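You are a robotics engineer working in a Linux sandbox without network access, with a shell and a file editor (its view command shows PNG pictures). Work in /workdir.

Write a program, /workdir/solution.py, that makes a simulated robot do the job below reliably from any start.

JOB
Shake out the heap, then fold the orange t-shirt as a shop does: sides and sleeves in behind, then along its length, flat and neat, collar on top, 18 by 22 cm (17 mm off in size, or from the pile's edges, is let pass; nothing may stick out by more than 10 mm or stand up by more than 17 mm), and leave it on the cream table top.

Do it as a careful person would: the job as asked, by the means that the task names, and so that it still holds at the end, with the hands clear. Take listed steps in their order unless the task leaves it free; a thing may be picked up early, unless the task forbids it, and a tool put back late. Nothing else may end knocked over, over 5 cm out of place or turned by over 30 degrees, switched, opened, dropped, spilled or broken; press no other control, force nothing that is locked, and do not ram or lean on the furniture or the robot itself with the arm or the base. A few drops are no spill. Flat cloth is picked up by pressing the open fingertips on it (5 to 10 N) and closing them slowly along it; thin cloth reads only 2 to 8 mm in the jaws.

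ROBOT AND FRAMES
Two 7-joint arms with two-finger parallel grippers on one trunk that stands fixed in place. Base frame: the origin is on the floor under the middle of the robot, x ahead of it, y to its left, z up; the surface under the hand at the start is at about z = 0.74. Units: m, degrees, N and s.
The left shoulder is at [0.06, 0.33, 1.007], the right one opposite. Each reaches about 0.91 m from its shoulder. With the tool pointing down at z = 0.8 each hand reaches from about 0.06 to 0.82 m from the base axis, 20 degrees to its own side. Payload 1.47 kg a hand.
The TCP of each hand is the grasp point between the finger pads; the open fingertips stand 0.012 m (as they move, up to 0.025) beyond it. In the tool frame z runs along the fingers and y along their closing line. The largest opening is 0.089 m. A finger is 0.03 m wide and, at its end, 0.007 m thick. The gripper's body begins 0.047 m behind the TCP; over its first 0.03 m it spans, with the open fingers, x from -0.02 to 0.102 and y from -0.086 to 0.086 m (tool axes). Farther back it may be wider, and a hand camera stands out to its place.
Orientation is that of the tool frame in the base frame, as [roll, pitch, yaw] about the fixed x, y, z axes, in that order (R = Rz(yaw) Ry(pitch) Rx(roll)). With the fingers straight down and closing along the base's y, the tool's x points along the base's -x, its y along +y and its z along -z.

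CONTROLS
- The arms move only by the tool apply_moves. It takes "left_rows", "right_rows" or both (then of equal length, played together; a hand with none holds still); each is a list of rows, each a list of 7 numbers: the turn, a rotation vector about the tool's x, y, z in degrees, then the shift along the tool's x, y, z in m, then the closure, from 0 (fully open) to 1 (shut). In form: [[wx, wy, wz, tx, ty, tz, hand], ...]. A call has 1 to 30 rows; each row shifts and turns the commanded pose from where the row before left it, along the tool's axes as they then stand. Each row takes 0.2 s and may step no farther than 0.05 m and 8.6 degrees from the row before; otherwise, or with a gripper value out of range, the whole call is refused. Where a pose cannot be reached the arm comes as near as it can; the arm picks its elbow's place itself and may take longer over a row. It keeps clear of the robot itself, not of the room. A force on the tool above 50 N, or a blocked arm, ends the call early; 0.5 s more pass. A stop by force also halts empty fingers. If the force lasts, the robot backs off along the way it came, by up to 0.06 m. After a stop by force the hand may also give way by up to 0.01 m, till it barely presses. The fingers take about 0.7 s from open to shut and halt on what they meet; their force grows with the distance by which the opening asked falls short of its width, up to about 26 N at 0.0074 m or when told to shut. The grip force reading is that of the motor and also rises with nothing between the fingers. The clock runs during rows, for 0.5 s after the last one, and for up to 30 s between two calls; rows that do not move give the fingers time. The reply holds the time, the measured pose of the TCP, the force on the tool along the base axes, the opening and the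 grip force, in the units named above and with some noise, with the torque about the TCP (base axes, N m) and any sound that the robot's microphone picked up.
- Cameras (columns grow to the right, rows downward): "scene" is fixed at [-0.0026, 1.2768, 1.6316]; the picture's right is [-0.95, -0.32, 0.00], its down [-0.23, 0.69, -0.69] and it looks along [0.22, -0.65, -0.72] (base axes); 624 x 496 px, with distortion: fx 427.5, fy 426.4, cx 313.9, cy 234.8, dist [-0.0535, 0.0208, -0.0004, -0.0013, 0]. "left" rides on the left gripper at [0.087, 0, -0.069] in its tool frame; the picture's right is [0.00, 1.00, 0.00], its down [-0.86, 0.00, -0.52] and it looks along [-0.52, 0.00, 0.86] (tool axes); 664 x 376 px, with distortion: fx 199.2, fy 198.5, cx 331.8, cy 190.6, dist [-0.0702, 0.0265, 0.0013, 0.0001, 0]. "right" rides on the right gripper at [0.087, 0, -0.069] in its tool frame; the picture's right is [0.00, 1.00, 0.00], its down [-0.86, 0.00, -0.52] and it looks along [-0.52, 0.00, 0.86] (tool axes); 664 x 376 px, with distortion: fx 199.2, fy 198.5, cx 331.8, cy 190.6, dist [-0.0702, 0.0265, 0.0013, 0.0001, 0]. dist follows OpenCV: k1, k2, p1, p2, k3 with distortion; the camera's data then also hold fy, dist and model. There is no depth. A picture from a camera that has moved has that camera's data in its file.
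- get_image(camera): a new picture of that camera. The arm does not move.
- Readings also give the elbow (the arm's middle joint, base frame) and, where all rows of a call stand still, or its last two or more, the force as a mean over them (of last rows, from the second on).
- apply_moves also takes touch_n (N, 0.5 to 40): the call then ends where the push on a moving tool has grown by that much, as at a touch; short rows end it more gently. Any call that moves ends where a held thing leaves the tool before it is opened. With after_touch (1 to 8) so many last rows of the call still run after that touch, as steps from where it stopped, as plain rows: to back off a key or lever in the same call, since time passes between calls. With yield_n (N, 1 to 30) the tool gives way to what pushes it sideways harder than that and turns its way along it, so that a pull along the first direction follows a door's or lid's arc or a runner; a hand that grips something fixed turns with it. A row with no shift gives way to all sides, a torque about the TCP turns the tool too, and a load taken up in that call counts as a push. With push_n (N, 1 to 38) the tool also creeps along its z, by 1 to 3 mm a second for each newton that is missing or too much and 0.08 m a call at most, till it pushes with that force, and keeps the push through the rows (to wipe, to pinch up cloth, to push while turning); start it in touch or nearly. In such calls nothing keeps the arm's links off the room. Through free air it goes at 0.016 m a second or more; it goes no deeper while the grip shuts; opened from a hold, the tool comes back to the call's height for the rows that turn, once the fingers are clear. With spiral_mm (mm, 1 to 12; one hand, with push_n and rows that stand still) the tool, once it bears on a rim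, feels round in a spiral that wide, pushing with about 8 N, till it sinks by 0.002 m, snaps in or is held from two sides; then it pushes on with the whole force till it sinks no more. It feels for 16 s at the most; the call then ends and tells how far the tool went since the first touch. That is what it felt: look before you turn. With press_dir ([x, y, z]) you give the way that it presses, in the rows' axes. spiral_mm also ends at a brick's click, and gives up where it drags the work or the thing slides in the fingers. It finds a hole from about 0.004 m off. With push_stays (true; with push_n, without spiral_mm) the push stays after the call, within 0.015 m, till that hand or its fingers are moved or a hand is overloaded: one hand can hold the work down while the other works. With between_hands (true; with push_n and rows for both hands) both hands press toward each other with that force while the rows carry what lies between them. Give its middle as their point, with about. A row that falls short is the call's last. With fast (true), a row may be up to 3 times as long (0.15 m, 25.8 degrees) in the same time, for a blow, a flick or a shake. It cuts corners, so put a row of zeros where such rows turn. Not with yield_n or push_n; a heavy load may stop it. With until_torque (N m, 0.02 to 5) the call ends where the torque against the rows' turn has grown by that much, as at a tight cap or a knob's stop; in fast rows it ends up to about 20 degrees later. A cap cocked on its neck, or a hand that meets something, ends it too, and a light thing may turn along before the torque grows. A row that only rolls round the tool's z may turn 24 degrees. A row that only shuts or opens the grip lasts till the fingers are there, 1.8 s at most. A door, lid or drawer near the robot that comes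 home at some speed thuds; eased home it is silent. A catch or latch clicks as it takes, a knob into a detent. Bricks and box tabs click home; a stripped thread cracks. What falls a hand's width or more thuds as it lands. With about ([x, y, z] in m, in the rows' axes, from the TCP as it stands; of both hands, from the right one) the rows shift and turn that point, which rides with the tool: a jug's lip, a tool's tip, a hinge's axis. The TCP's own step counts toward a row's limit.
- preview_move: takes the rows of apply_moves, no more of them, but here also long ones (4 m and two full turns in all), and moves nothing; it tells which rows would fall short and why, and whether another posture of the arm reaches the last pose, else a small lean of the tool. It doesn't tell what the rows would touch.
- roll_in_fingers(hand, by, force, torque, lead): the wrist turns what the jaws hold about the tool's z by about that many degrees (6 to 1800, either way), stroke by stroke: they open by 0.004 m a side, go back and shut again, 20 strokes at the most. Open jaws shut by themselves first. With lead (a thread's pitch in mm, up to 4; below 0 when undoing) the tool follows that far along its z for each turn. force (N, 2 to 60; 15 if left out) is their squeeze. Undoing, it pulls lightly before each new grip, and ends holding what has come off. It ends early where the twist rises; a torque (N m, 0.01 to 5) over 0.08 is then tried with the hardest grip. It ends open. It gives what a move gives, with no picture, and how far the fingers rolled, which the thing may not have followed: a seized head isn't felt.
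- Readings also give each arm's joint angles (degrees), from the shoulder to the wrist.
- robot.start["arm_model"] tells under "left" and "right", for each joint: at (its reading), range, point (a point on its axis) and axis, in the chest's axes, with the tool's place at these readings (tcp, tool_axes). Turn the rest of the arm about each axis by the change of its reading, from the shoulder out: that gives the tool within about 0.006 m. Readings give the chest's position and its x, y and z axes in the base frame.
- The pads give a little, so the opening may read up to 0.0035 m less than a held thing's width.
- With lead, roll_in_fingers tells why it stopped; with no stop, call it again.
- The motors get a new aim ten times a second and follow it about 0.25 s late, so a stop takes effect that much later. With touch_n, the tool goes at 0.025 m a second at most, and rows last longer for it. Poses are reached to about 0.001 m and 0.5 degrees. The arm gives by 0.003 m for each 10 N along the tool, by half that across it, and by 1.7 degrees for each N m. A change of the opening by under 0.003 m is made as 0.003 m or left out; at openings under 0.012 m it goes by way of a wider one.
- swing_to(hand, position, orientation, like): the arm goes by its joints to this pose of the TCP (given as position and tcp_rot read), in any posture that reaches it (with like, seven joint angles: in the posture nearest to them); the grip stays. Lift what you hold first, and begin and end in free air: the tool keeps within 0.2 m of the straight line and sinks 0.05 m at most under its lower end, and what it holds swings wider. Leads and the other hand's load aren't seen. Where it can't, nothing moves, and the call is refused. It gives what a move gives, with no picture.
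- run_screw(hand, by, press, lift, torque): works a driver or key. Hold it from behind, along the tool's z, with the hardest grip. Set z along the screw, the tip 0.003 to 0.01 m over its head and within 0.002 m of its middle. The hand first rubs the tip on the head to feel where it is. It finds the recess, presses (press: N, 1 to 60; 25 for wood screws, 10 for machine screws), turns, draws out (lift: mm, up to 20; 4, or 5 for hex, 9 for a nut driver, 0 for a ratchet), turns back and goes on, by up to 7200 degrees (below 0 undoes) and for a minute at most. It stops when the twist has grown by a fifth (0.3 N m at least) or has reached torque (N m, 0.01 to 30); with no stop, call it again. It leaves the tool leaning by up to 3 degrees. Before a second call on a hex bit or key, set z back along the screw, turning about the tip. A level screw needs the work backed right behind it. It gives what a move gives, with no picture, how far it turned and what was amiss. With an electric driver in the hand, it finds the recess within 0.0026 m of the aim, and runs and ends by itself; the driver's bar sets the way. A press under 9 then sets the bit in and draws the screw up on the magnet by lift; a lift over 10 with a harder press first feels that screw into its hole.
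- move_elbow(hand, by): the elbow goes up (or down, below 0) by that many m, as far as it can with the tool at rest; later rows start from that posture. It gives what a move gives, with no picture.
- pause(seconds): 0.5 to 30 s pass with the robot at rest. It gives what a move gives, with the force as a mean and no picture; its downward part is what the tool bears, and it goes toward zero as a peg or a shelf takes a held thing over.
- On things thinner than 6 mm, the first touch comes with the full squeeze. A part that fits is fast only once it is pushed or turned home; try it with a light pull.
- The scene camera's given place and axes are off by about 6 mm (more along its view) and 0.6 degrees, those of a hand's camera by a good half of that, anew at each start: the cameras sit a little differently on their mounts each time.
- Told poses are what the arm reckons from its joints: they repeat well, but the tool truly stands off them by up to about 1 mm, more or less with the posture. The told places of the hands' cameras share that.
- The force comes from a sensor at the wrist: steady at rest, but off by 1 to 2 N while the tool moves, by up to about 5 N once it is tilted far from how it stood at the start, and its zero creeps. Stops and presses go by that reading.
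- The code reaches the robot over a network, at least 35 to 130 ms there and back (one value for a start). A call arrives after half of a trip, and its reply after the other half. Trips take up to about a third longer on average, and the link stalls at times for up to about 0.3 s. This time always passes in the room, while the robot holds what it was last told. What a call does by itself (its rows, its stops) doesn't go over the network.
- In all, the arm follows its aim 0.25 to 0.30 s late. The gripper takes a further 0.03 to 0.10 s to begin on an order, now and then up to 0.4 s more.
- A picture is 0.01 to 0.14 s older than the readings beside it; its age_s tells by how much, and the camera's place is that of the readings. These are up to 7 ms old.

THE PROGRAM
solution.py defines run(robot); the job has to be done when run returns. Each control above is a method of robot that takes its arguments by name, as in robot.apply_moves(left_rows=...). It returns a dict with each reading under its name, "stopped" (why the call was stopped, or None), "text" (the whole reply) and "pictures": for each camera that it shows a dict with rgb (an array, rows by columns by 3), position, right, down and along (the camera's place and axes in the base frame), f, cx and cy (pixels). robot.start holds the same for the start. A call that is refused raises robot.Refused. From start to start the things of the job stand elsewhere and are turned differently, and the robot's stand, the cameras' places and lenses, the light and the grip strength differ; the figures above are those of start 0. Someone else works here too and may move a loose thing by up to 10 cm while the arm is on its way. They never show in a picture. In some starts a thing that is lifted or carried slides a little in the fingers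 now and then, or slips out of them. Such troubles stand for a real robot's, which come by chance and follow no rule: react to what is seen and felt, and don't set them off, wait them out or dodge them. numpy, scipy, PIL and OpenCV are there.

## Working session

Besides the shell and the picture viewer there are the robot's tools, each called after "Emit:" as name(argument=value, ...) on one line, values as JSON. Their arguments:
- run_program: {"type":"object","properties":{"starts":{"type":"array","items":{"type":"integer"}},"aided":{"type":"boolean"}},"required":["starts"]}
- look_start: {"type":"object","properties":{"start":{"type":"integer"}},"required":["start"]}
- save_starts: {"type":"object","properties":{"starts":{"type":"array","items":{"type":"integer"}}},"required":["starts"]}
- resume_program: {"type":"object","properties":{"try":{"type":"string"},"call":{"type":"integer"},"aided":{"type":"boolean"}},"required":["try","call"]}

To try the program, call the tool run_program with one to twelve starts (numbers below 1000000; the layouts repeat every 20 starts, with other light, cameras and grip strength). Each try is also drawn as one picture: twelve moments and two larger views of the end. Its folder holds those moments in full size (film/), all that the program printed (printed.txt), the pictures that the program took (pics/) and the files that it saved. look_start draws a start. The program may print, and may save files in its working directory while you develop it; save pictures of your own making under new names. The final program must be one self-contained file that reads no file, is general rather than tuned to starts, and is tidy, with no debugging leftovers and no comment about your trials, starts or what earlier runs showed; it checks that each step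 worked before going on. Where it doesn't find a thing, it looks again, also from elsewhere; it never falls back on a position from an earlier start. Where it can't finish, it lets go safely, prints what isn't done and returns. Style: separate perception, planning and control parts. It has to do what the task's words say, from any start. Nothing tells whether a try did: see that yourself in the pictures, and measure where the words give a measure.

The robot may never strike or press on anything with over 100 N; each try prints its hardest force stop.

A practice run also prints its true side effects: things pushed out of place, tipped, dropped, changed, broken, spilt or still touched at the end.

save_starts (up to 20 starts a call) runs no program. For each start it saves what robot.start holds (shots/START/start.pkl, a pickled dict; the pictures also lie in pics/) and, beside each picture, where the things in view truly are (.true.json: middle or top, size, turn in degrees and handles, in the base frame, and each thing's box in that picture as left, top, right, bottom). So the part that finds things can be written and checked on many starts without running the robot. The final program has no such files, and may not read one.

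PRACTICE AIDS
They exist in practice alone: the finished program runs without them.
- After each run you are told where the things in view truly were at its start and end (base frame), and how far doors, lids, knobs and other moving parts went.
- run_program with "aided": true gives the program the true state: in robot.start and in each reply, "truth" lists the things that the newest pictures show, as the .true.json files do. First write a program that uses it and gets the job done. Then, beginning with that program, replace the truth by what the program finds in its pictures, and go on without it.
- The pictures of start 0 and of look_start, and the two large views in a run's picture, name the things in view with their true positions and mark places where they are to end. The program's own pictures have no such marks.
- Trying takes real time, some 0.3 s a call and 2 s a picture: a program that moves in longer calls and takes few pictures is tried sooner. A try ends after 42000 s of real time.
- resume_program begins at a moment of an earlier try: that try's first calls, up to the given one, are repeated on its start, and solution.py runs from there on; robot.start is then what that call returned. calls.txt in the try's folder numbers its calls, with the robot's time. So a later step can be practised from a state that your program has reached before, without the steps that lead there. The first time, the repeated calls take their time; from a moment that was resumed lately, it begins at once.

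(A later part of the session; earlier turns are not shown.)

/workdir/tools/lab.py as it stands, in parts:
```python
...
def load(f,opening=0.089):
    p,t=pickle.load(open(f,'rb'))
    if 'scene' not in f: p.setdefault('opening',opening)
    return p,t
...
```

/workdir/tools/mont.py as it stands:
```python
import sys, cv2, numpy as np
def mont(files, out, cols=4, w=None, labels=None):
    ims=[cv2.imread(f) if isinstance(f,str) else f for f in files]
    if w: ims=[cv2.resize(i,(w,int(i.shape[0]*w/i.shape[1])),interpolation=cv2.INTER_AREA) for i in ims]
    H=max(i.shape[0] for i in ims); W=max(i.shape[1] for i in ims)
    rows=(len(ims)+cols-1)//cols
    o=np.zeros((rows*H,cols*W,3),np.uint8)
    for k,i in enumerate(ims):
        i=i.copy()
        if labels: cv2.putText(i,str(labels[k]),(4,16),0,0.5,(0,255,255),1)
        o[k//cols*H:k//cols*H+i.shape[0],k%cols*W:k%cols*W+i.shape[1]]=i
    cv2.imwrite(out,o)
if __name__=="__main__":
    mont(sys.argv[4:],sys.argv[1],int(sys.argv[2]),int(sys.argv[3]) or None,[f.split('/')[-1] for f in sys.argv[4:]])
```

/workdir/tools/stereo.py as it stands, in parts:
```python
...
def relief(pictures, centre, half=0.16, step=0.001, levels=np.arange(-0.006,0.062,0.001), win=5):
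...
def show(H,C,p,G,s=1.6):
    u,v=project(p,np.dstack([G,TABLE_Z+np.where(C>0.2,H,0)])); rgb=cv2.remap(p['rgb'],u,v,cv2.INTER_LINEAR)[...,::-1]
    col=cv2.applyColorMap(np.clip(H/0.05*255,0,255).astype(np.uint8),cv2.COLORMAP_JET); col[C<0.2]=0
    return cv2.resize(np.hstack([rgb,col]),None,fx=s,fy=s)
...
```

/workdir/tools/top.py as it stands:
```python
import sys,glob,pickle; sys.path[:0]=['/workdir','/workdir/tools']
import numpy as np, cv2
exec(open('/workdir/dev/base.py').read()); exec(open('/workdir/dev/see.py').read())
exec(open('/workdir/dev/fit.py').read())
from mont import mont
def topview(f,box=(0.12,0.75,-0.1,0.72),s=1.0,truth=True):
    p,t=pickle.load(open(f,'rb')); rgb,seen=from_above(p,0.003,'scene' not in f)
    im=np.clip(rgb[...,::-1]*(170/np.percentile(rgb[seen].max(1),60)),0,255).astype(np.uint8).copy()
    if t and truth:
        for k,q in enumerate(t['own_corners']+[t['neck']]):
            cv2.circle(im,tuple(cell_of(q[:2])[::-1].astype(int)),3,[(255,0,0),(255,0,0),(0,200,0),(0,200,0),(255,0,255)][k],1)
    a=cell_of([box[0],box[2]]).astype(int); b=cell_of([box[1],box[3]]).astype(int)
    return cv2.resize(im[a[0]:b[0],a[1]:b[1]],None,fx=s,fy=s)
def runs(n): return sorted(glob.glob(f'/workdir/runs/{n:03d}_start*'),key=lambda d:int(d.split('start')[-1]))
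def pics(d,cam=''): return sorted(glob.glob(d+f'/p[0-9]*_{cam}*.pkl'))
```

```bash
cd /workdir; cut -c1-200 runs/021_start2/log.txt runs/022_start2/log.txt; cat > tools/fin.py <<'E'
exec(open('/workdir/tools/top.py').read()); import stereo
ims=[];lab=[]
for n in sys.argv[1:]:
  for d in runs(int(n)):
    L=[pickle.load(open(f,'rb')) for f in pics(d,'left')[-2:]]; ps=[l[0] for l in L]; t=L[-1][1]
    H,C,G=stereo.relief(ps,t['centre'],0.15,levels=np.arange(-0.012,0.056,0.001))
    ims.append(stereo.show(H,C,ps[0],G,1.6)); lab.append(d.split('/')[-1]+f" top {t['top_z']}"); print(d,t)
mont(ims,'/workdir/tmp/b.png',1 if len(ims)<3 else 2,None,lab)
E
python3 tools/fin.py 21 22
```

```text
## Frame(origin=array([ 0.3089894 , -0.09432483]), angle=74.04797207191923) 0.8183594029985851 True True
1 apply 11r 10/4.4 t174.0 l[0.352, 0.32, 0.885] F[-0.5, -0.2, -0.7] w50.5 r[0.489, 0.269, 0.884] F[0.0, -0.4, 0.4] w49.5 
2 pic left [[0.343, -0.106, 0.753], [0.287, -0.087, 0.747], [0.456, 0.199, 0.753], [0.346, 0.227, 0.757]] [0.431, 0.311, 0.742] 0.768 0.52
3 pic right [[0.343, -0.106, 0.753], [0.287, -0.087, 0.747], [0.456, 0.199, 0.753], [0.346, 0.227, 0.757]] [0.431, 0.311, 0.742] 0.768 0.52
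4 apply 3r 13/2.0 t176.0 l[0.35, 0.319, 0.768] F[-1.0, 0.2, 1.7] w50.5 r[0.488, 0.27, 0.77] F[-0.3, -1.6, 5.2] w50.8 
5 apply 8r 63/2.4 t178.4 l[0.347, 0.296, 0.769] F[1.5, 0.6, 9.5] w4.0 r[0.482, 0.25, 0.769] F[0.5, 1.6, 10.3] w2.6 
6 apply 11r 82/3.6 t182.0 l[0.292, 0.126, 0.815] F[0.1, -0.1, -0.4] w4.0 r[0.436, 0.086, 0.813] F[-0.2, 0.1, 0.4] w2.6 
7 pic left [[0.355, -0.042, 0.753], [0.299, -0.022, 0.747], [0.428, 0.111, 0.761], [0.326, 0.15, 0.749]] [0.371, 0.12, 0.794] 0.812 0.31
8 pic right [[0.355, -0.042, 0.753], [0.299, -0.022, 0.747], [0.428, 0.111, 0.761], [0.326, 0.15, 0.749]] [0.371, 0.12, 0.794] 0.812 0.31
## hem Frame(origin=array([ 0.32822767, -0.02702038]), angle=74.04797207191923) Frame(origin=array([ 0.32054319, -0.03316412]), angle=72.79931601147142)
9 apply 4r 59/2.5 t184.5 l[0.263, 0.029, 0.783] F[0.3, -0.1, 1.4] w4.0 r[0.404, -0.011, 0.781] F[-0.7, 0.4, 1.5] w2.6 
10 pic left [[0.344, -0.087, 0.753], [0.287, -0.07, 0.747], [0.403, 0.037, 0.759], [0.302, 0.083, 0.749]] [0.339, 0.019, 0.77] 0.78 0.29
11 pic right [[0.344, -0.087, 0.753], [0.287, -0.07, 0.747], [0.403, 0.037, 0.759], [0.302, 0.083, 0.749]] [0.339, 0.019, 0.77] 0.78 0.29
12 apply 20r 98/5.6 t190.1 l[0.26, 0.018, 0.86] F[0.1, -0.4, -0.8] w83.5 r[0.4, -0.021, 0.86] F[0.0, -0.4, 0.3] w83.5 
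13 apply 3r 3/1.4 t191.5 r[0.3, -0.25, 1.065] F[0.3, -0.4, 0.6] w86.8 
14 apply 4r 4/1.7 t193.2 l[0.353, 0.098, 0.954] F[-0.9, 0.1, -0.5] w86.8 
15 pic left [[0.348, -0.095, 0.753], [0.289, -0.079, 0.747], [0.404, 0.034, 0.756], [0.297, 0.073, 0.749]] [0.337, -0.041, 0.749] 0.777 0.29
16 apply 9r 7/2.5 t195.7 l[0.353, 0.047, 0.954] F[-0.1, 0.0, -0.4] w86.8 
17 pic left [[0.348, -0.095, 0.753], [0.289, -0.079, 0.747], [0.404, 0.034, 0.756], [0.297, 0.073, 0.749]] [0.337, -0.041, 0.749] 0.777 0.29
18 pic scene [[0.348, -0.095, 0.753], [0.289, -0.079, 0.747], [0.404, 0.034, 0.756], [0.297, 0.073, 0.749]] [0.337, -0.041, 0.749] 0.777 0.29
## Frame(origin=array([ 0.3089894 , -0.09432483]), angle=74.04797207191923) 0.8183594029985851 True True
1 apply 11r 10/4.5 t174.1 l[0.351, 0.319, 0.884] F[-0.2, 0.0, -0.5] w50.5 r[0.488, 0.269, 0.883] F[0.0, -0.4, 0.5] w49.5 
2 pic left [[0.343, -0.106, 0.753], [0.287, -0.087, 0.747], [0.456, 0.199, 0.753], [0.346, 0.227, 0.757]] [0.431, 0.311, 0.742] 0.768 0.52
3 pic right [[0.343, -0.106, 0.753], [0.287, -0.087, 0.747], [0.456, 0.199, 0.753], [0.346, 0.227, 0.757]] [0.431, 0.311, 0.742] 0.768 0.52
4 apply 3r 11/1.7 t175.8 l[0.351, 0.319, 0.768] F[-0.3, 0.1, 2.1] w50.5 r[0.488, 0.271, 0.771] F[-0.5, -1.7, 6.8] w50.5 
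5 apply 8r 47/2.2 t178.0 l[0.346, 0.296, 0.769] F[0.7, 1.1, 7.3] w4.0 r[0.48, 0.25, 0.769] F[0.2, 1.9, 9.1] w2.6 
6 apply 13r 83/4.1 t182.1 l[0.294, 0.126, 0.841] F[0.1, -0.1, -0.6] w4.0 r[0.435, 0.086, 0.84] F[-0.2, 0.2, 0.4] w2.6 
7 pic left [[0.351, -0.039, 0.753], [0.295, -0.018, 0.747], [0.431, 0.116, 0.773], [0.346, 0.135, 0.745]] [0.365, 0.12, 0.82] 0.837 0.32
8 pic right [[0.351, -0.039, 0.753], [0.295, -0.018, 0.747], [0.431, 0.116, 0.773], [0.346, 0.135, 0.745]] [0.365, 0.12, 0.82] 0.836 0.32
## hem Frame(origin=array([ 0.32822767, -0.02702038]), angle=74.04797207191923) Frame(origin=array([ 0.31717665, -0.02912737]), angle=71.39836611663527)
9 apply 4r 38/1.8 t183.9 l[0.261, 0.033, 0.783] F[0.0, -0.1, 1.3] w4.0 r[0.402, -0.009, 0.782] F[-0.5, 0.3, 1.3] w2.6 
10 pic left [[0.337, -0.08, 0.753], [0.281, -0.061, 0.747], [0.399, 0.045, 0.76], [0.328, 0.09, 0.745]] [0.33, 0.019, 0.767] 0.784 0.29
11 pic right [[0.337, -0.08, 0.753], [0.281, -0.061, 0.747], [0.399, 0.045, 0.76], [0.328, 0.09, 0.745]] [0.33, 0.019, 0.767] 0.784 0.29
12 apply 20r 82/5.1 t189.0 l[0.258, 0.026, 0.86] F[0.1, -0.4, -1.0] w84.2 r[0.398, -0.018, 0.859] F[0.0, 0.1, 0.2] w84.2 
13 apply 3r 3/1.4 t190.4 r[0.301, -0.251, 1.064] F[0.1, -0.8, 0.0] w88.8 
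14 apply 4r 3/1.4 t191.8 l[0.352, 0.1, 0.954] F[-0.7, 0.1, 0.1] w88.8 
15 pic left [[0.338, -0.081, 0.753], [0.281, -0.061, 0.747], [0.401, 0.049, 0.761], [0.328, 0.091, 0.745]] [0.331, -0.01, 0.751] 0.779 0.29
16 apply 9r 6/2.4 t194.2 l[0.353, 0.051, 0.954] F[0.3, -0.2, -0.3] w88.8 
17 pic left [[0.338, -0.081, 0.753], [0.281, -0.061, 0.747], [0.401, 0.049, 0.761], [0.328, 0.091, 0.745]] [0.331, -0.01, 0.751] 0.779 0.29
18 pic scene [[0.338, -0.081, 0.753], [0.281, -0.061, 0.747], [0.401, 0.049, 0.761], [0.328, 0.091, 0.745]] [0.331, -0.01, 0.751] 0.779 0.29
/workdir/runs/021_start2 {'name': 'orange t-shirt', 'centre': [0.342, 0.042, 0.751], 'corners': [[0.224, -0.073, 0.742], [0.396, -0.112, 0.743], [0.443, 0.116, 0.75], [0.268, 0.145, 0.744]], 'top_z': 0.777, 'own_corners': [[0.348, -0.095, 0.753], [0.289, -0.079, 0.747], [0.404, 0.034, 0.756], [0.297, 0.073, 0.749]], 'lies_open': 0.29, 'neck': [0.337, -0.041, 0.749]}
/workdir/runs/022_start2 {'name': 'orange t-shirt', 'centre': [0.343, 0.059, 0.753], 'corners': [[0.217, -0.051, 0.742], [0.386, -0.101, 0.743], [0.449, 0.123, 0.748], [0.28, 0.169, 0.757]], 'top_z': 0.779, 'own_corners': [[0.338, -0.081, 0.753], [0.281, -0.061, 0.747], [0.401, 0.049, 0.761], [0.328, 0.091, 0.745]], 'lies_open': 0.29, 'neck': [0.331, -0.01, 0.751]}
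```

View /workdir/tmp/b.png

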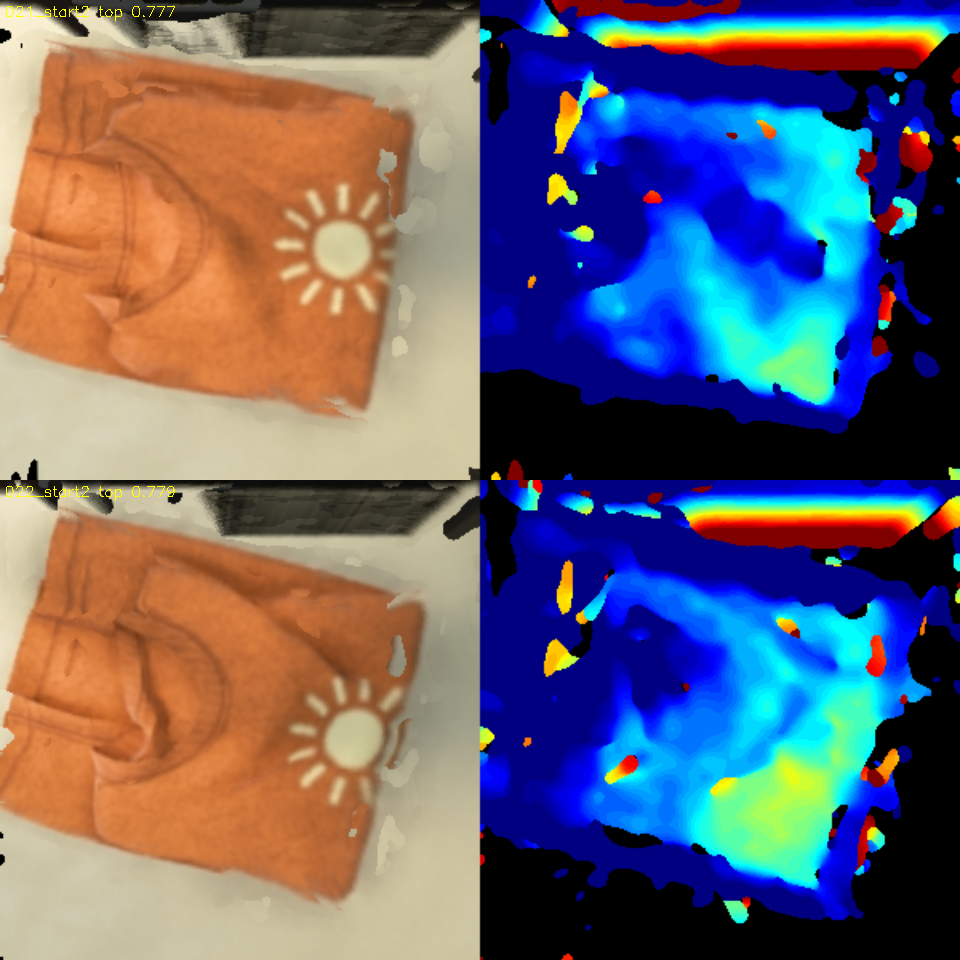

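```bash
cd /workdir && ls && wc -l src/*.py dev/*.py tools/* && cat src/1_geometry.py src/2_perception.py
```

```text
__pycache__
dev
pics
runs
shots
solution.py
src
start0
tmp
tools
   133 src/1_geometry.py
   170 src/2_perception.py
   238 src/3_planning.py
   325 src/4_control.py
   133 dev/act.py
   115 dev/act_v1.py
   187 dev/base.py
   189 dev/base_v1.py
    58 dev/exp2.py
    35 dev/exp3.py
    97 dev/exp4.py
    26 dev/exp5.py
    29 dev/exp6.py
    39 dev/exp7.py
    36 dev/exp8.py
    14 dev/exp9.py
    68 dev/fit.py
    91 dev/lib0.py
    75 dev/see.py
    75 dev/see_v1.py
    41 dev/spy.py
     2 tools/build.sh
    15 tools/dry.py
    32 tools/fake.py
     8 tools/fin.py
    32 tools/kin.py
    27 tools/lab.py
    14 tools/mont.py
    21 tools/stereo.py
    13 tools/t1.py
    15 tools/top.py
  2353 total
"""Shakes out a heaped t-shirt, lays it flat on its face and folds it as a shop does.

The parts, in order: geometry, perception, planning, control, and the job that joins them.
Lengths are in metres, angles in degrees, heights above the table top.
"""
from dataclasses import dataclass, replace

import cv2
import numpy as np
from scipy import ndimage, optimize
from scipy.spatial.transform import Rotation

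# ---------------------------------------------------------------------------------------------
# Geometry
# ---------------------------------------------------------------------------------------------

HANDS = ("left", "right")
BASE = {"left": np.array([0.06, 0.33, 1.007]), "right": np.array([0.06, -0.33, 1.007])}
TABLE_Z = 0.74
OPEN = 0.089
FINGERTIP = 0.0243

# Points on the flat shirt's outline, as (along from the hem, across from the middle line).
HEM, ARMPIT, CUFF, SLEEVE, SHOULDER, NECK, NAPE = HALF = np.array(
    [(0.0, 0.156), (0.255, 0.157), (0.237, 0.206), (0.320, 0.250), (0.388, 0.136), (0.430, 0.054), (0.417, 0.028)])
PILE_LENGTH, PILE_WIDTH = 0.22, 0.18
FOLDED_HALF = np.array([(0.0, PILE_WIDTH / 2), (0.412, PILE_WIDTH / 2), NECK, NAPE])

# The outline after no, one, two and three folds.
SHAPES = [np.vstack([far * [1, -1], near[::-1]]) for far, near in
          ((HALF, HALF), (HALF, FOLDED_HALF), (FOLDED_HALF, FOLDED_HALF))]
SHAPES.append(np.array([(0, -1), (1, -1), (1, 1), (0, 1)]) * [PILE_LENGTH, PILE_WIDTH / 2])
PATTERN = SHAPES[0]


class Mishap(Exception):
    """A step did not go as planned."""


def unit(degrees):
    return np.array([np.cos(np.radians(degrees)), np.sin(np.radians(degrees))])


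def heading(v):
    return float(np.degrees(np.arctan2(v[1], v[0])))


def length(v):
    return float(np.linalg.norm(v))


def direction(v):
    return np.asarray(v, float) / max(length(v), 1e-9)


def nearest_turn(angle, to, period=360):
    """The angle, changed by whole periods so that it comes nearest to another."""
    return to + (angle - to + period / 2) % period - period / 2


def resampled(points, spacing, closed=True):
    points = np.vstack([points, points[:1]]) if closed else np.asarray(points)
    run = np.r_[0, np.cumsum(np.linalg.norm(np.diff(points, axis=0), axis=1))]
    marks = np.linspace(0, run[-1], max(int(run[-1] / spacing), 8), endpoint=not closed)
    return np.column_stack([np.interp(marks, run, points[:, k]) for k in (0, 1)])


@dataclass(frozen=True)
class Frame:
    """Where the shirt lies: the middle of its hem, and the heading from there to the collar."""
    origin: np.ndarray
    angle: float

    @property
    def axes(self):
        return np.array([unit(self.angle), unit(self.angle + 90)])

    def place(self, points):
        return self.origin + np.asarray(points) @ self.axes

    def local(self, points):
        return (np.asarray(points) - self.origin) @ self.axes.T


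@dataclass(frozen=True)
class Pose:
    """A hand's aim: the place and height of its shut fingertips, the heading of its camera's side, the way
    in which the fingers point off the vertical (a level vector as long as the angle), and its opening."""
    xy: np.ndarray
    z: float
    facing: float
    lean: np.ndarray
    width: float

    @property
    def rotation(self):
        tilt = Rotation.from_rotvec([self.lean[1], -self.lean[0], 0], degrees=True)
        return tilt * Rotation.from_euler("xz", [180, self.facing], degrees=True)

    @property
    def position(self):
        return np.array([*self.xy, TABLE_Z + self.z]) - self.rotation.apply([0, 0, FINGERTIP])

    def toward(self, other, t):
        return Pose(*(np.add(np.multiply(a, 1 - t), np.multiply(b, t))
                      for a, b in zip(vars(self).values(), vars(other).values())))


def fingertip_rise(width):
    """How much higher the fingertips stand at this opening than when shut."""
    return FINGERTIP + 0.030 - np.sqrt(0.055 ** 2 - (width / 2 - 0.009) ** 2)


def bearing(hand, xy):
    return heading(np.asarray(xy) - BASE[hand][:2])


def radius(hand, xy):
    return length(np.asarray(xy) - BASE[hand][:2])


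def in_reach(hand, pose):
    along = pose.rotation.apply([0, 0, 1])
    wrist = pose.position - 0.247 * along - BASE[hand]
    return np.hypot(wrist @ along, length(np.cross(wrist, along)) - 0.076) < 0.628


def leaned_to_reach(hand, pose):
    outward = unit(bearing(hand, pose.xy))
    leaned = (replace(pose, lean=pose.lean + extra * outward) for extra in range(0, 90, 3))
    return next((trial for trial in leaned if in_reach(hand, trial)), pose)


# ---------------------------------------------------------------------------------------------
# Perception
# ---------------------------------------------------------------------------------------------

CELL = 0.002
CORNER = np.array([0.14, -0.3])
CELLS = (420, 720)
GRID = CORNER + CELL * np.moveaxis(np.indices(CELLS), 0, -1)


def sample(field, xy):
    return ndimage.map_coordinates(field, np.moveaxis((np.asarray(xy) - CORNER) / CELL, -1, 0),
                                   order=1, mode="nearest")


def project(picture, xy, height):
    """Pixel columns and rows of points at a height over the table; -1 for those far outside the view."""
    axes = np.array([picture[k] for k in ("right", "down", "along")], np.float32)
    points = np.dstack([xy, np.full(xy.shape[:2], TABLE_Z + height)]) - picture["position"]
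    x, y, depth = np.moveaxis(points.astype(np.float32) @ axes.T, -1, 0)
    x, y = (np.clip(c / np.maximum(depth, 1e-3), -3, 3) for c in (x, y))
    k1, k2, p1, p2, k3 = picture.get("dist", np.zeros(5))
    r2 = x * x + y * y
    radial = 1 + r2 * (k1 + r2 * (k2 + r2 * k3))
    u = picture["cx"] + picture["f"] * (x * radial + 2 * p1 * x * y + p2 * (r2 + 2 * x * x))
    v = picture["cy"] + picture.get("fy", picture["f"]) * (y * radial + p1 * (r2 + 2 * y * y) + 2 * p2 * x * y)
    ahead = (depth > 0.02) & (r2 < 6)
    return np.where(ahead, u, -1).astype(np.float32), np.where(ahead, v, -1).astype(np.float32)


def from_above(picture, height):
    """The picture laid onto the grid, and which cells its camera sees past the fingers."""
    rgb = np.asarray(picture["rgb"], np.float32)
    u, v = project(picture, GRID, height)
    seen = (u > 1) & (v > 1) & (u < rgb.shape[1] - 2) & (v < rgb.shape[0] - 2)
    if "opening" in picture:
        side, low = np.abs(u - picture["cx"]) / picture["f"], (v - picture["cy"]) / picture["f"]
        between, beside = 4.2 * picture["opening"] - 0.09, 5.3 * picture["opening"] + 0.25
        seen &= (low < 0.08) | ((side < between) & (low < 0.55)) | ((side > beside) & (low < 0.36))
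    return cv2.remap(rgb, u, v, cv2.INTER_LINEAR), seen


def largest(mask):
    labels, count = ndimage.label(mask)
    return labels == 1 + np.argmax(np.bincount(labels.ravel())[1:]) if count else mask


def signed_distance(mask):
    """Distance from the mask's outline, below zero inside."""
    if not mask.any():
        return np.ones(CELLS)
    return CELL * np.where(mask, 0.5 - ndimage.distance_transform_edt(mask),
                           ndimage.distance_transform_edt(~mask) - 0.5)


class View:
    """What some pictures show of the table, as maps on the grid."""

    def __init__(self, pictures, height=0.003):
        shares, votes = np.zeros((3, *CELLS)), np.zeros(CELLS)
        for picture in pictures:
            rgb, seen = from_above(picture, height)
            red, green, blue = np.moveaxis(rgb, -1, 0)
            light = np.percentile(red[seen], 75) if seen.any() else 1.0
            orange = (red - green > 0.17 * (red + green + 10)) & (red > 0.3 * light)
            weight = np.minimum(ndimage.distance_transform_edt(seen), 10)
            for share, kind in zip(shares, (orange, red < 0.45 * light, blue > 1.25 * red + 10)):
                share += weight * ndimage.gaussian_filter(1.0 * kind, 1.5)
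            votes += weight
        self.orange, dark, blue = (ndimage.binary_opening(share > votes / 2) for share in shares)
        self.pictures, self.seen = pictures, votes > 0
        self.cloth = ndimage.binary_fill_holes(largest(self.orange))
        self.area = self.cloth.sum() * CELL ** 2
        self.distance = signed_distance(self.cloth)
        self.to_tub = signed_distance(blue)
        self.to_border = signed_distance((dark | blue) & (self.distance > 0.006))

    @property
    def found(self):
        return self.area > 0.008

    @property
    def whole(self):
        return self.found and self.seen[ndimage.binary_dilation(self.cloth, iterations=2)].all()

    @property
    def centre(self):
        return GRID[self.cloth].mean(0)

    @property
    def outline(self):
        contours = cv2.findContours(self.cloth.astype(np.uint8), cv2.RETR_EXTERNAL, cv2.CHAIN_APPROX_NONE)[0]
        return CORNER + CELL * max(contours, key=len)[:, 0, ::-1]

    @property
    def shows_print(self):
        """Whether the pale print on the shirt's front is in sight."""
        return (self.cloth & ~self.orange).sum() * CELL ** 2 > 0.0003

    def tips(self, reach=0.05):
        """Points where the outline sticks out, the most slender first, each with the way into the cloth."""
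        rim, cells = self.outline, GRID[self.cloth][::3]
        near = np.linalg.norm(rim[:, None] - cells, axis=2) < reach
        cover = ndimage.gaussian_filter1d(near.sum(1) * 3 * CELL ** 2 / (np.pi * reach ** 2), 2, mode="wrap")
        peaks = np.flatnonzero((cover == ndimage.minimum_filter1d(cover, 25, mode="wrap")) & (cover < 0.47))
        return [(rim[k], direction(cells[near[k]].mean(0) - rim[k])) for k in peaks[np.argsort(cover[peaks])]]

    def corner(self, near, outward, reach=0.04):
        """The point of the cloth around a place that lies farthest in a direction."""
        rim = self.outline
        gaps = np.linalg.norm(rim - near, axis=1)
        rim = rim[gaps <= max(reach, gaps.min())]
        return rim[np.argmax(rim @ outward)]

    def edge(self, near, outward, reach=0.04):
        """Where a line through a place leaves the cloth."""
        line = near + np.outer(np.arange(-reach, reach, 0.0005), outward)
        inside = np.flatnonzero(sample(self.distance, line) < 0)
        return line[inside[-1]] if len(inside) else np.asarray(near)

    def miss(self, frame, points):
        """How far a line through these points of the shirt keeps from the cloth's outline, at the worst."""
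        return float(np.abs(sample(self.distance, frame.place(resampled(points, 0.005, closed=False)))).max())

    def excess(self, frame, shape):
        """How far the cloth's outline keeps from a shape's, at the worst."""
        model = frame.place(resampled(shape, 0.003))
        return float(np.linalg.norm(self.outline[::2, None] - model, axis=2).min(1).max())

    def agrees_with(self, other, around, reach=0.04):
        """Whether both views show the cloth alike around a place."""
        disc = (np.linalg.norm(GRID - around, axis=2) < reach) & self.seen & other.seen
        return (self.orange != other.orange)[disc].sum() * CELL ** 2 < 0.2 * np.pi * reach ** 2


def refit(view, points, frame):
    """The frame near a given one that puts these points of the shirt on the cloth's outline."""
    fit = optimize.least_squares(lambda p: sample(view.distance, Frame(p[:2], np.degrees(p[2])).place(points)),
                                 [*frame.origin, np.radians(frame.angle)], loss="arctan", f_scale=0.008, max_nfev=30).x
    return Frame(fit[:2], float(np.degrees(fit[2])))


def fit_shape(view, shape, near_angle=None):
    """The frame in which the most of a shape's outline runs along the cloth's, and the share that does."""
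    points = resampled(shape, 0.01)
    model, rim = points @ [1, 1j], resampled(view.outline, 0.01) @ [1, 1j]

    def chord(z, span):
        return np.exp(1j * np.angle(np.roll(z, -span) - np.roll(z, span)))

    def misses(turn, shift, offset=0):
        z = np.multiply.outer(turn, model + offset) + np.asarray(shift)[..., None]
        return sample(view.distance, np.stack([z.real, z.imag], -1))

    def share(turn, shift, slack):
        miss = misses(turn, shift)
        cloth_inside = np.clip((miss - misses(turn, shift, 0.008j * chord(model, 1))) / 0.008, 0, 1)
        return (cloth_inside * np.exp(-(miss / slack) ** 2) - 0.5 * np.clip(-miss / 0.03 - 0.3, 0, 1)).mean(-1)

    turns = chord(rim, 4)[:, None] / chord(model, 4)[::3]
    turns, shifts = turns.ravel(), (rim[:, None] - turns * model[::3]).ravel()
    shares = share(turns, shifts, 0.012)
    if near_angle is not None:
        shares[np.cos(np.angle(turns) - np.radians(near_angle)) < 0.8] = -1
    frames = [refit(view, points, Frame(np.array([shifts[k].real, shifts[k].imag]), np.angle(turns[k], deg=True)))
              for k in np.argsort(-shares)[:20]]
    shares = [share(unit(f.angle) @ [1, 1j], f.origin @ [1, 1j], 0.008) for f in frames]
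    return frames[int(np.argmax(shares))], float(max(shares))
```

```bash
cd /workdir && cat src/3_planning.py
```

```text
# ---------------------------------------------------------------------------------------------
# Planning
# ---------------------------------------------------------------------------------------------

# Where both arms reach what they need: for the side folds, and for the fold along the length.
SIDE_FOLD_PLACE = Frame(np.array([0.385, 0.10]), 75.0)
LENGTH_FOLD_PLACE = Frame(np.array([0.305, -0.095]), 75.0)
REACH = {"left": (0.19, 0.76), "right": (0.22, 0.765)}

HEM_LINE = np.array([(0, -0.1), (0, 0.1)])
COLLAR_LINE = np.vstack([FOLDED_HALF[1:] * [1, -1], FOLDED_HALF[:0:-1]])
SEAM_LINE = np.array([HEM + [0.05, 0], ARMPIT - [0.03, 0]])
SLEEVE_LINE = np.array([(CUFF + SLEEVE) / 2, SLEEVE, (SLEEVE + SHOULDER) / 2])
SHOULDER_LINE = np.array([(SLEEVE + 3 * SHOULDER) / 4, SHOULDER, (SHOULDER + NECK) / 2])


@dataclass(frozen=True)
class Grip:
    """A place on the cloth's edge, the way from it into the cloth, how much is taken, and the hand's attitude."""
    edge: np.ndarray
    inward: np.ndarray
    bite: float = 0.03
    facing: float = 0.0
    lean: tuple = (0, 0)

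    @property
    def point(self):
        return self.edge + self.bite * self.inward


@dataclass(frozen=True)
class Laying:
    """Where the hands end, the way in which the cloth trails from them, and how far it hangs from each."""
    ends: dict
    way: np.ndarray
    depths: dict

    def turn_from(self, points):
        line = heading(self.ends["left"] - self.ends["right"])
        return nearest_turn(line - heading(points["left"] - points["right"]), 0)


def can_take(view, hand, grip):
    low, high = REACH[hand]
    return (low < radius(hand, grip.point) < high and sample(view.to_border, [grip.point])[0] > 0.008
            and sample(view.to_tub, [grip.edge - 0.03 * grip.inward])[0] > 0.012)


def arms_apart(points):
    """Whether each hand keeps away from under the other arm."""
    return all(np.linalg.norm(np.linspace(BASE[other][:2], points[other], 30) - points[hand], axis=1).min() > 0.17
               for hand, other in (HANDS, HANDS[::-1]))


def can_take_both(view, grips):
    return (all(can_take(view, hand, grip) for hand, grip in grips.items())
            and arms_apart({hand: grip.point for hand, grip in grips.items()}))


def faced(view, hand, grip, end=None, turn=0.0):
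    """The grip with its camera on the side that spares the wrist's travel and clears the tub."""
    start = bearing(hand, grip.point)

    def strain(facing):
        travel = max(abs(facing - start), abs(facing + turn - bearing(hand, grip.point if end is None else end)))
        camera = grip.edge + np.outer([0.06, 0.11], unit(facing))
        return travel + 1000 * (travel > 165) + 200 * (sample(view.to_tub, camera).min() < 0.03)

    return replace(grip, facing=min((nearest_turn(heading(grip.inward) + side, start) for side in (90, -90)), key=strain))


def tip_grip(view, near):
    """A grip on the tip of the outline at this place, if there is one."""
    tips = [tip for tip in view.tips() if length(tip[0] - near) < 0.06]
    return Grip(*min(tips, key=lambda tip: length(tip[0] - near)), bite=0.028) if tips else None


def side_grips(view, frame, side):
    """The hem corner and the sleeve tip of one side, both taken across the shirt."""
    along, outward = frame.axes[0], side * frame.axes[1]
    hem = view.corner(frame.place(HEM * [1, side]), direction(outward - along))
    sleeve = view.corner(frame.place(SLEEVE * [1, side]), direction(outward + 0.6 * along))
    return dict(left=Grip(view.edge(sleeve - 0.005 * along, outward), -outward),
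                right=Grip(view.edge(hem + 0.014 * along, outward), -outward))


def free_place(view):
    """The place for the side folds, shifted as little as clears the tub and the table's edge."""
    rim = resampled(PATTERN, 0.015)

    def cost(offset):
        frame = Frame(SIDE_FOLD_PLACE.origin + offset[:2], SIDE_FOLD_PLACE.angle + offset[2])
        tight = np.clip(0.025 - sample(view.to_border, frame.place(rim)), 0, None).max()
        return 10 * tight + length(offset[:2]) + 0.004 * abs(offset[2]), frame

    offsets = np.mgrid[-0.03:0.031:0.01, -0.02:0.041:0.01, -4:9:2].reshape(3, -1).T
    return min(map(cost, offsets), key=lambda option: option[0])[1]


def hanging_by_side(view, frame, side):
    """Grips on one side of the shirt and the heading, on the pattern, in which it is to hang from them."""
    mirror = np.array([1, side])
    frame = refit(view, resampled(HALF[:-1] * mirror, 0.01, closed=False), frame)
    hem = tip_grip(view, frame.place(HEM * mirror))
    if hem is None or view.miss(frame, SEAM_LINE * mirror) > 0.025:
        return None
    if (view.miss(frame, SLEEVE_LINE * mirror) < 0.02 and view.miss(frame, HEM_LINE) < 0.04
            and view.miss(frame, COLLAR_LINE) < 0.03):
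        grips = side_grips(view, frame, side)
        return frame, dict(grips, left=replace(grips["left"], bite=0.035)), -80
    if view.miss(frame, SHOULDER_LINE * mirror) < 0.018:
        inward = (unit(-150) * mirror) @ frame.axes
        return frame, dict(left=Grip(view.edge(frame.place(SHOULDER * mirror), -inward), inward, 0.028), right=hem), -105
    return None


def plan_side_lay(view, frame):
    """Grips and a laying that bring a known side next to the robot, face down if it can be had; or None."""
    goal, options = free_place(view), []
    for side in (1, -1):
        hanging = hanging_by_side(view, frame, side)
        if hanging is None or not can_take_both(view, hanging[1]):
            continue
        own, grips, trail = hanging
        held = {hand: own.local(grip.point) * [1, side] for hand, grip in grips.items()}
        laying = Laying({hand: goal.place(held[hand]) for hand in HANDS}, unit(trail) @ goal.axes,
                        {hand: ((PATTERN - held[hand]) @ unit(trail)).max() for hand in HANDS})
        turn = laying.turn_from({hand: grip.point for hand, grip in grips.items()})
        if abs(turn) < 110:
            by_sleeve, face_down = held["left"][1] > ARMPIT[1], (side < 0) == view.shows_print
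            grips = {hand: faced(view, hand, grip, laying.ends[hand], turn) for hand, grip in grips.items()}
            options.append((2 * by_sleeve + (face_down == by_sleeve), grips, laying, by_sleeve))
    return max(options, key=lambda option: option[0])[1:] if options else None


def spread_laying(span):
    """A laying for cloth held by any two tips."""
    right = np.array([0.26, 0.05])
    return Laying(dict(left=right + [0, span], right=right), unit(0), dict(left=0.36, right=0.36))


def plan_diagonal(view, frame):
    """Grips on a hem corner and the opposite sleeve, for a shirt whose shoulders lie tucked over; or None."""
    if view.miss(frame, HEM_LINE) > 0.02 or view.miss(frame, COLLAR_LINE) < 0.03:
        return None
    for side in (1, -1):
        grips = dict(left=tip_grip(view, frame.place(SLEEVE * [1, -side])), right=tip_grip(view, frame.place(HEM * [1, side])))
        if all(grips.values()) and can_take_both(view, grips):
            laying = spread_laying(0.46)
            turn = laying.turn_from({hand: grip.point for hand, grip in grips.items()})
            if abs(turn) < 110:
                return {hand: faced(view, hand, grip, laying.ends[hand], turn) for hand, grip in grips.items()}
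    return None


def plan_first_grip(view, frame, misses):
    """The left hand's grip on a sleeve, or else on the most slender tip; after a miss, on the next one."""
    grips = [Grip(*tip, bite=0.028) for tip in view.tips()]
    grips += [Grip(point, direction(view.centre - point), 0.04) for point in resampled(view.outline, 0.08)]
    if frame is not None:
        sleeves = [frame.place(SLEEVE * [1, side]) for side in (1, -1) if view.miss(frame, SLEEVE_LINE * [1, side]) < 0.03]
        grips = [grip for grip in (tip_grip(view, sleeve) for sleeve in sleeves) if grip] + grips
    grips = [grip for grip in grips if can_take(view, "left", grip)]
    if not grips:
        raise Mishap("no edge of the shirt is within reach")
    return faced(view, "left", grips[misses // 2 % len(grips)])


def plan_second_grip(view, first):
    """The right hand's grip on the far end of the cloth that trails from the left."""
    grips = [Grip(*tip, bite=0.028) for tip in view.tips()] if view.found else []
    grips = [grip for grip in grips if length(grip.edge - first) > 0.25 and can_take(view, "right", grip)]
    if not grips:
        raise Mishap("the shirt's free end is not within reach")
    return faced(view, "right", max(grips, key=lambda grip: length(grip.edge - first)))


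def lies_as(view, frame, folds, slack):
    """Whether the cloth lies neatly as it should after so many folds; `slack` widens the limits."""
    limits = [(HEM_LINE * [1, 0.8], 0.010), (COLLAR_LINE, 0.012)]
    for side, is_open in ((1, folds < 1), (-1, folds < 2)):
        lines = ([(SEAM_LINE, 0.013), (SLEEVE_LINE, 0.018), (SHOULDER_LINE, 0.013)] if is_open
                 else [(np.array([(0.02, PILE_WIDTH / 2), (0.39, PILE_WIDTH / 2)]), 0.013 if folds < 2 else 0.009)])
        limits += [(line * [1, side], limit) for line, limit in lines]
    return (all(view.miss(frame, line) < slack * limit for line, limit in limits)
            and view.excess(frame, SHAPES[folds]) < slack * (0.025 if folds < 2 else 0.016))


def can_fold_sides(view, frame):
    return (abs(nearest_turn(frame.angle - SIDE_FOLD_PLACE.angle, 0)) < 25
            and all(can_take_both(view, side_grips(view, frame, side)) for side in (1, -1)))


def plan_side_fold(view, frame, side):
    """Grips on one side and their places once it is folded in; the second fold follows the first one's edge."""
    grips, targets = side_grips(view, frame, side), {}
    for hand, grip in grips.items():
        along, across = frame.local(grip.point)
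        crease = PILE_WIDTH / 2 - 0.002
        if side < 0:
            first = view.edge(frame.place([max(along, 0.03), PILE_WIDTH / 2]), frame.axes[1])
            crease += PILE_WIDTH / 2 - frame.local(first)[1]
        targets[hand] = frame.place([along, 2 * side * crease - across])
    return {hand: replace(grip, facing=nearest_turn(frame.angle, 0)) for hand, grip in grips.items()}, targets


def shoulder_grips(view, frame):
    """Both corners of the strip's collar end; the wrists lean apart to make room for the left camera."""
    along, across = frame.axes
    return {hand: Grip(view.edge(frame.place([0.422, 0.07 * side]), along, 0.02), -along, 0.04,
                       nearest_turn(frame.angle - 90, 0), -8 * side * across) for hand, side in zip(HANDS, (1, -1))}


def can_fold_length(frame):
    return (radius("right", frame.place([0.407, -0.07])) < 0.752 and radius("left", frame.place([0.407, 0.07])) > 0.24
            and abs(nearest_turn(frame.angle - LENGTH_FOLD_PLACE.angle, 0)) < 10
            and length(frame.origin - LENGTH_FOLD_PLACE.origin) < 0.05)


def plan_length_fold(view, frame, grips):
    """The grips' places, in the shirt's frame, that bring the collar's points just over the hem."""
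    hem = np.median([frame.local(view.edge(frame.place([0, v]), -frame.axes[0]))[0] for v in np.linspace(-0.07, 0.07, 7)])
    collar = np.mean([frame.local(view.corner(frame.place(NECK * [1, side]), frame.axes[0], 0.02))[0] for side in (1, -1)])
    return {hand: frame.local(grip.point) * [-1, 1] + [hem + collar - P["over"], 0] for hand, grip in grips.items()}


def follow_hem(before, frame, view, expected):
    """The shirt's frame once its hem, as seen before, has slid to about where it is expected."""
    points = frame.local(before.outline[::2])
    points = points[points[:, 0] < 0.045]
    if not view.found:
        return expected
    start = Frame(view.edge(expected.origin, -expected.axes[0], 0.06), expected.angle)
    found = refit(view, points[sample(1.0 * view.seen, start.place(points)) > 0.99], start)
    plausible = length(found.origin - expected.origin) < 0.06 and abs(found.angle - expected.angle) < 10
    return found if plausible else expected
```

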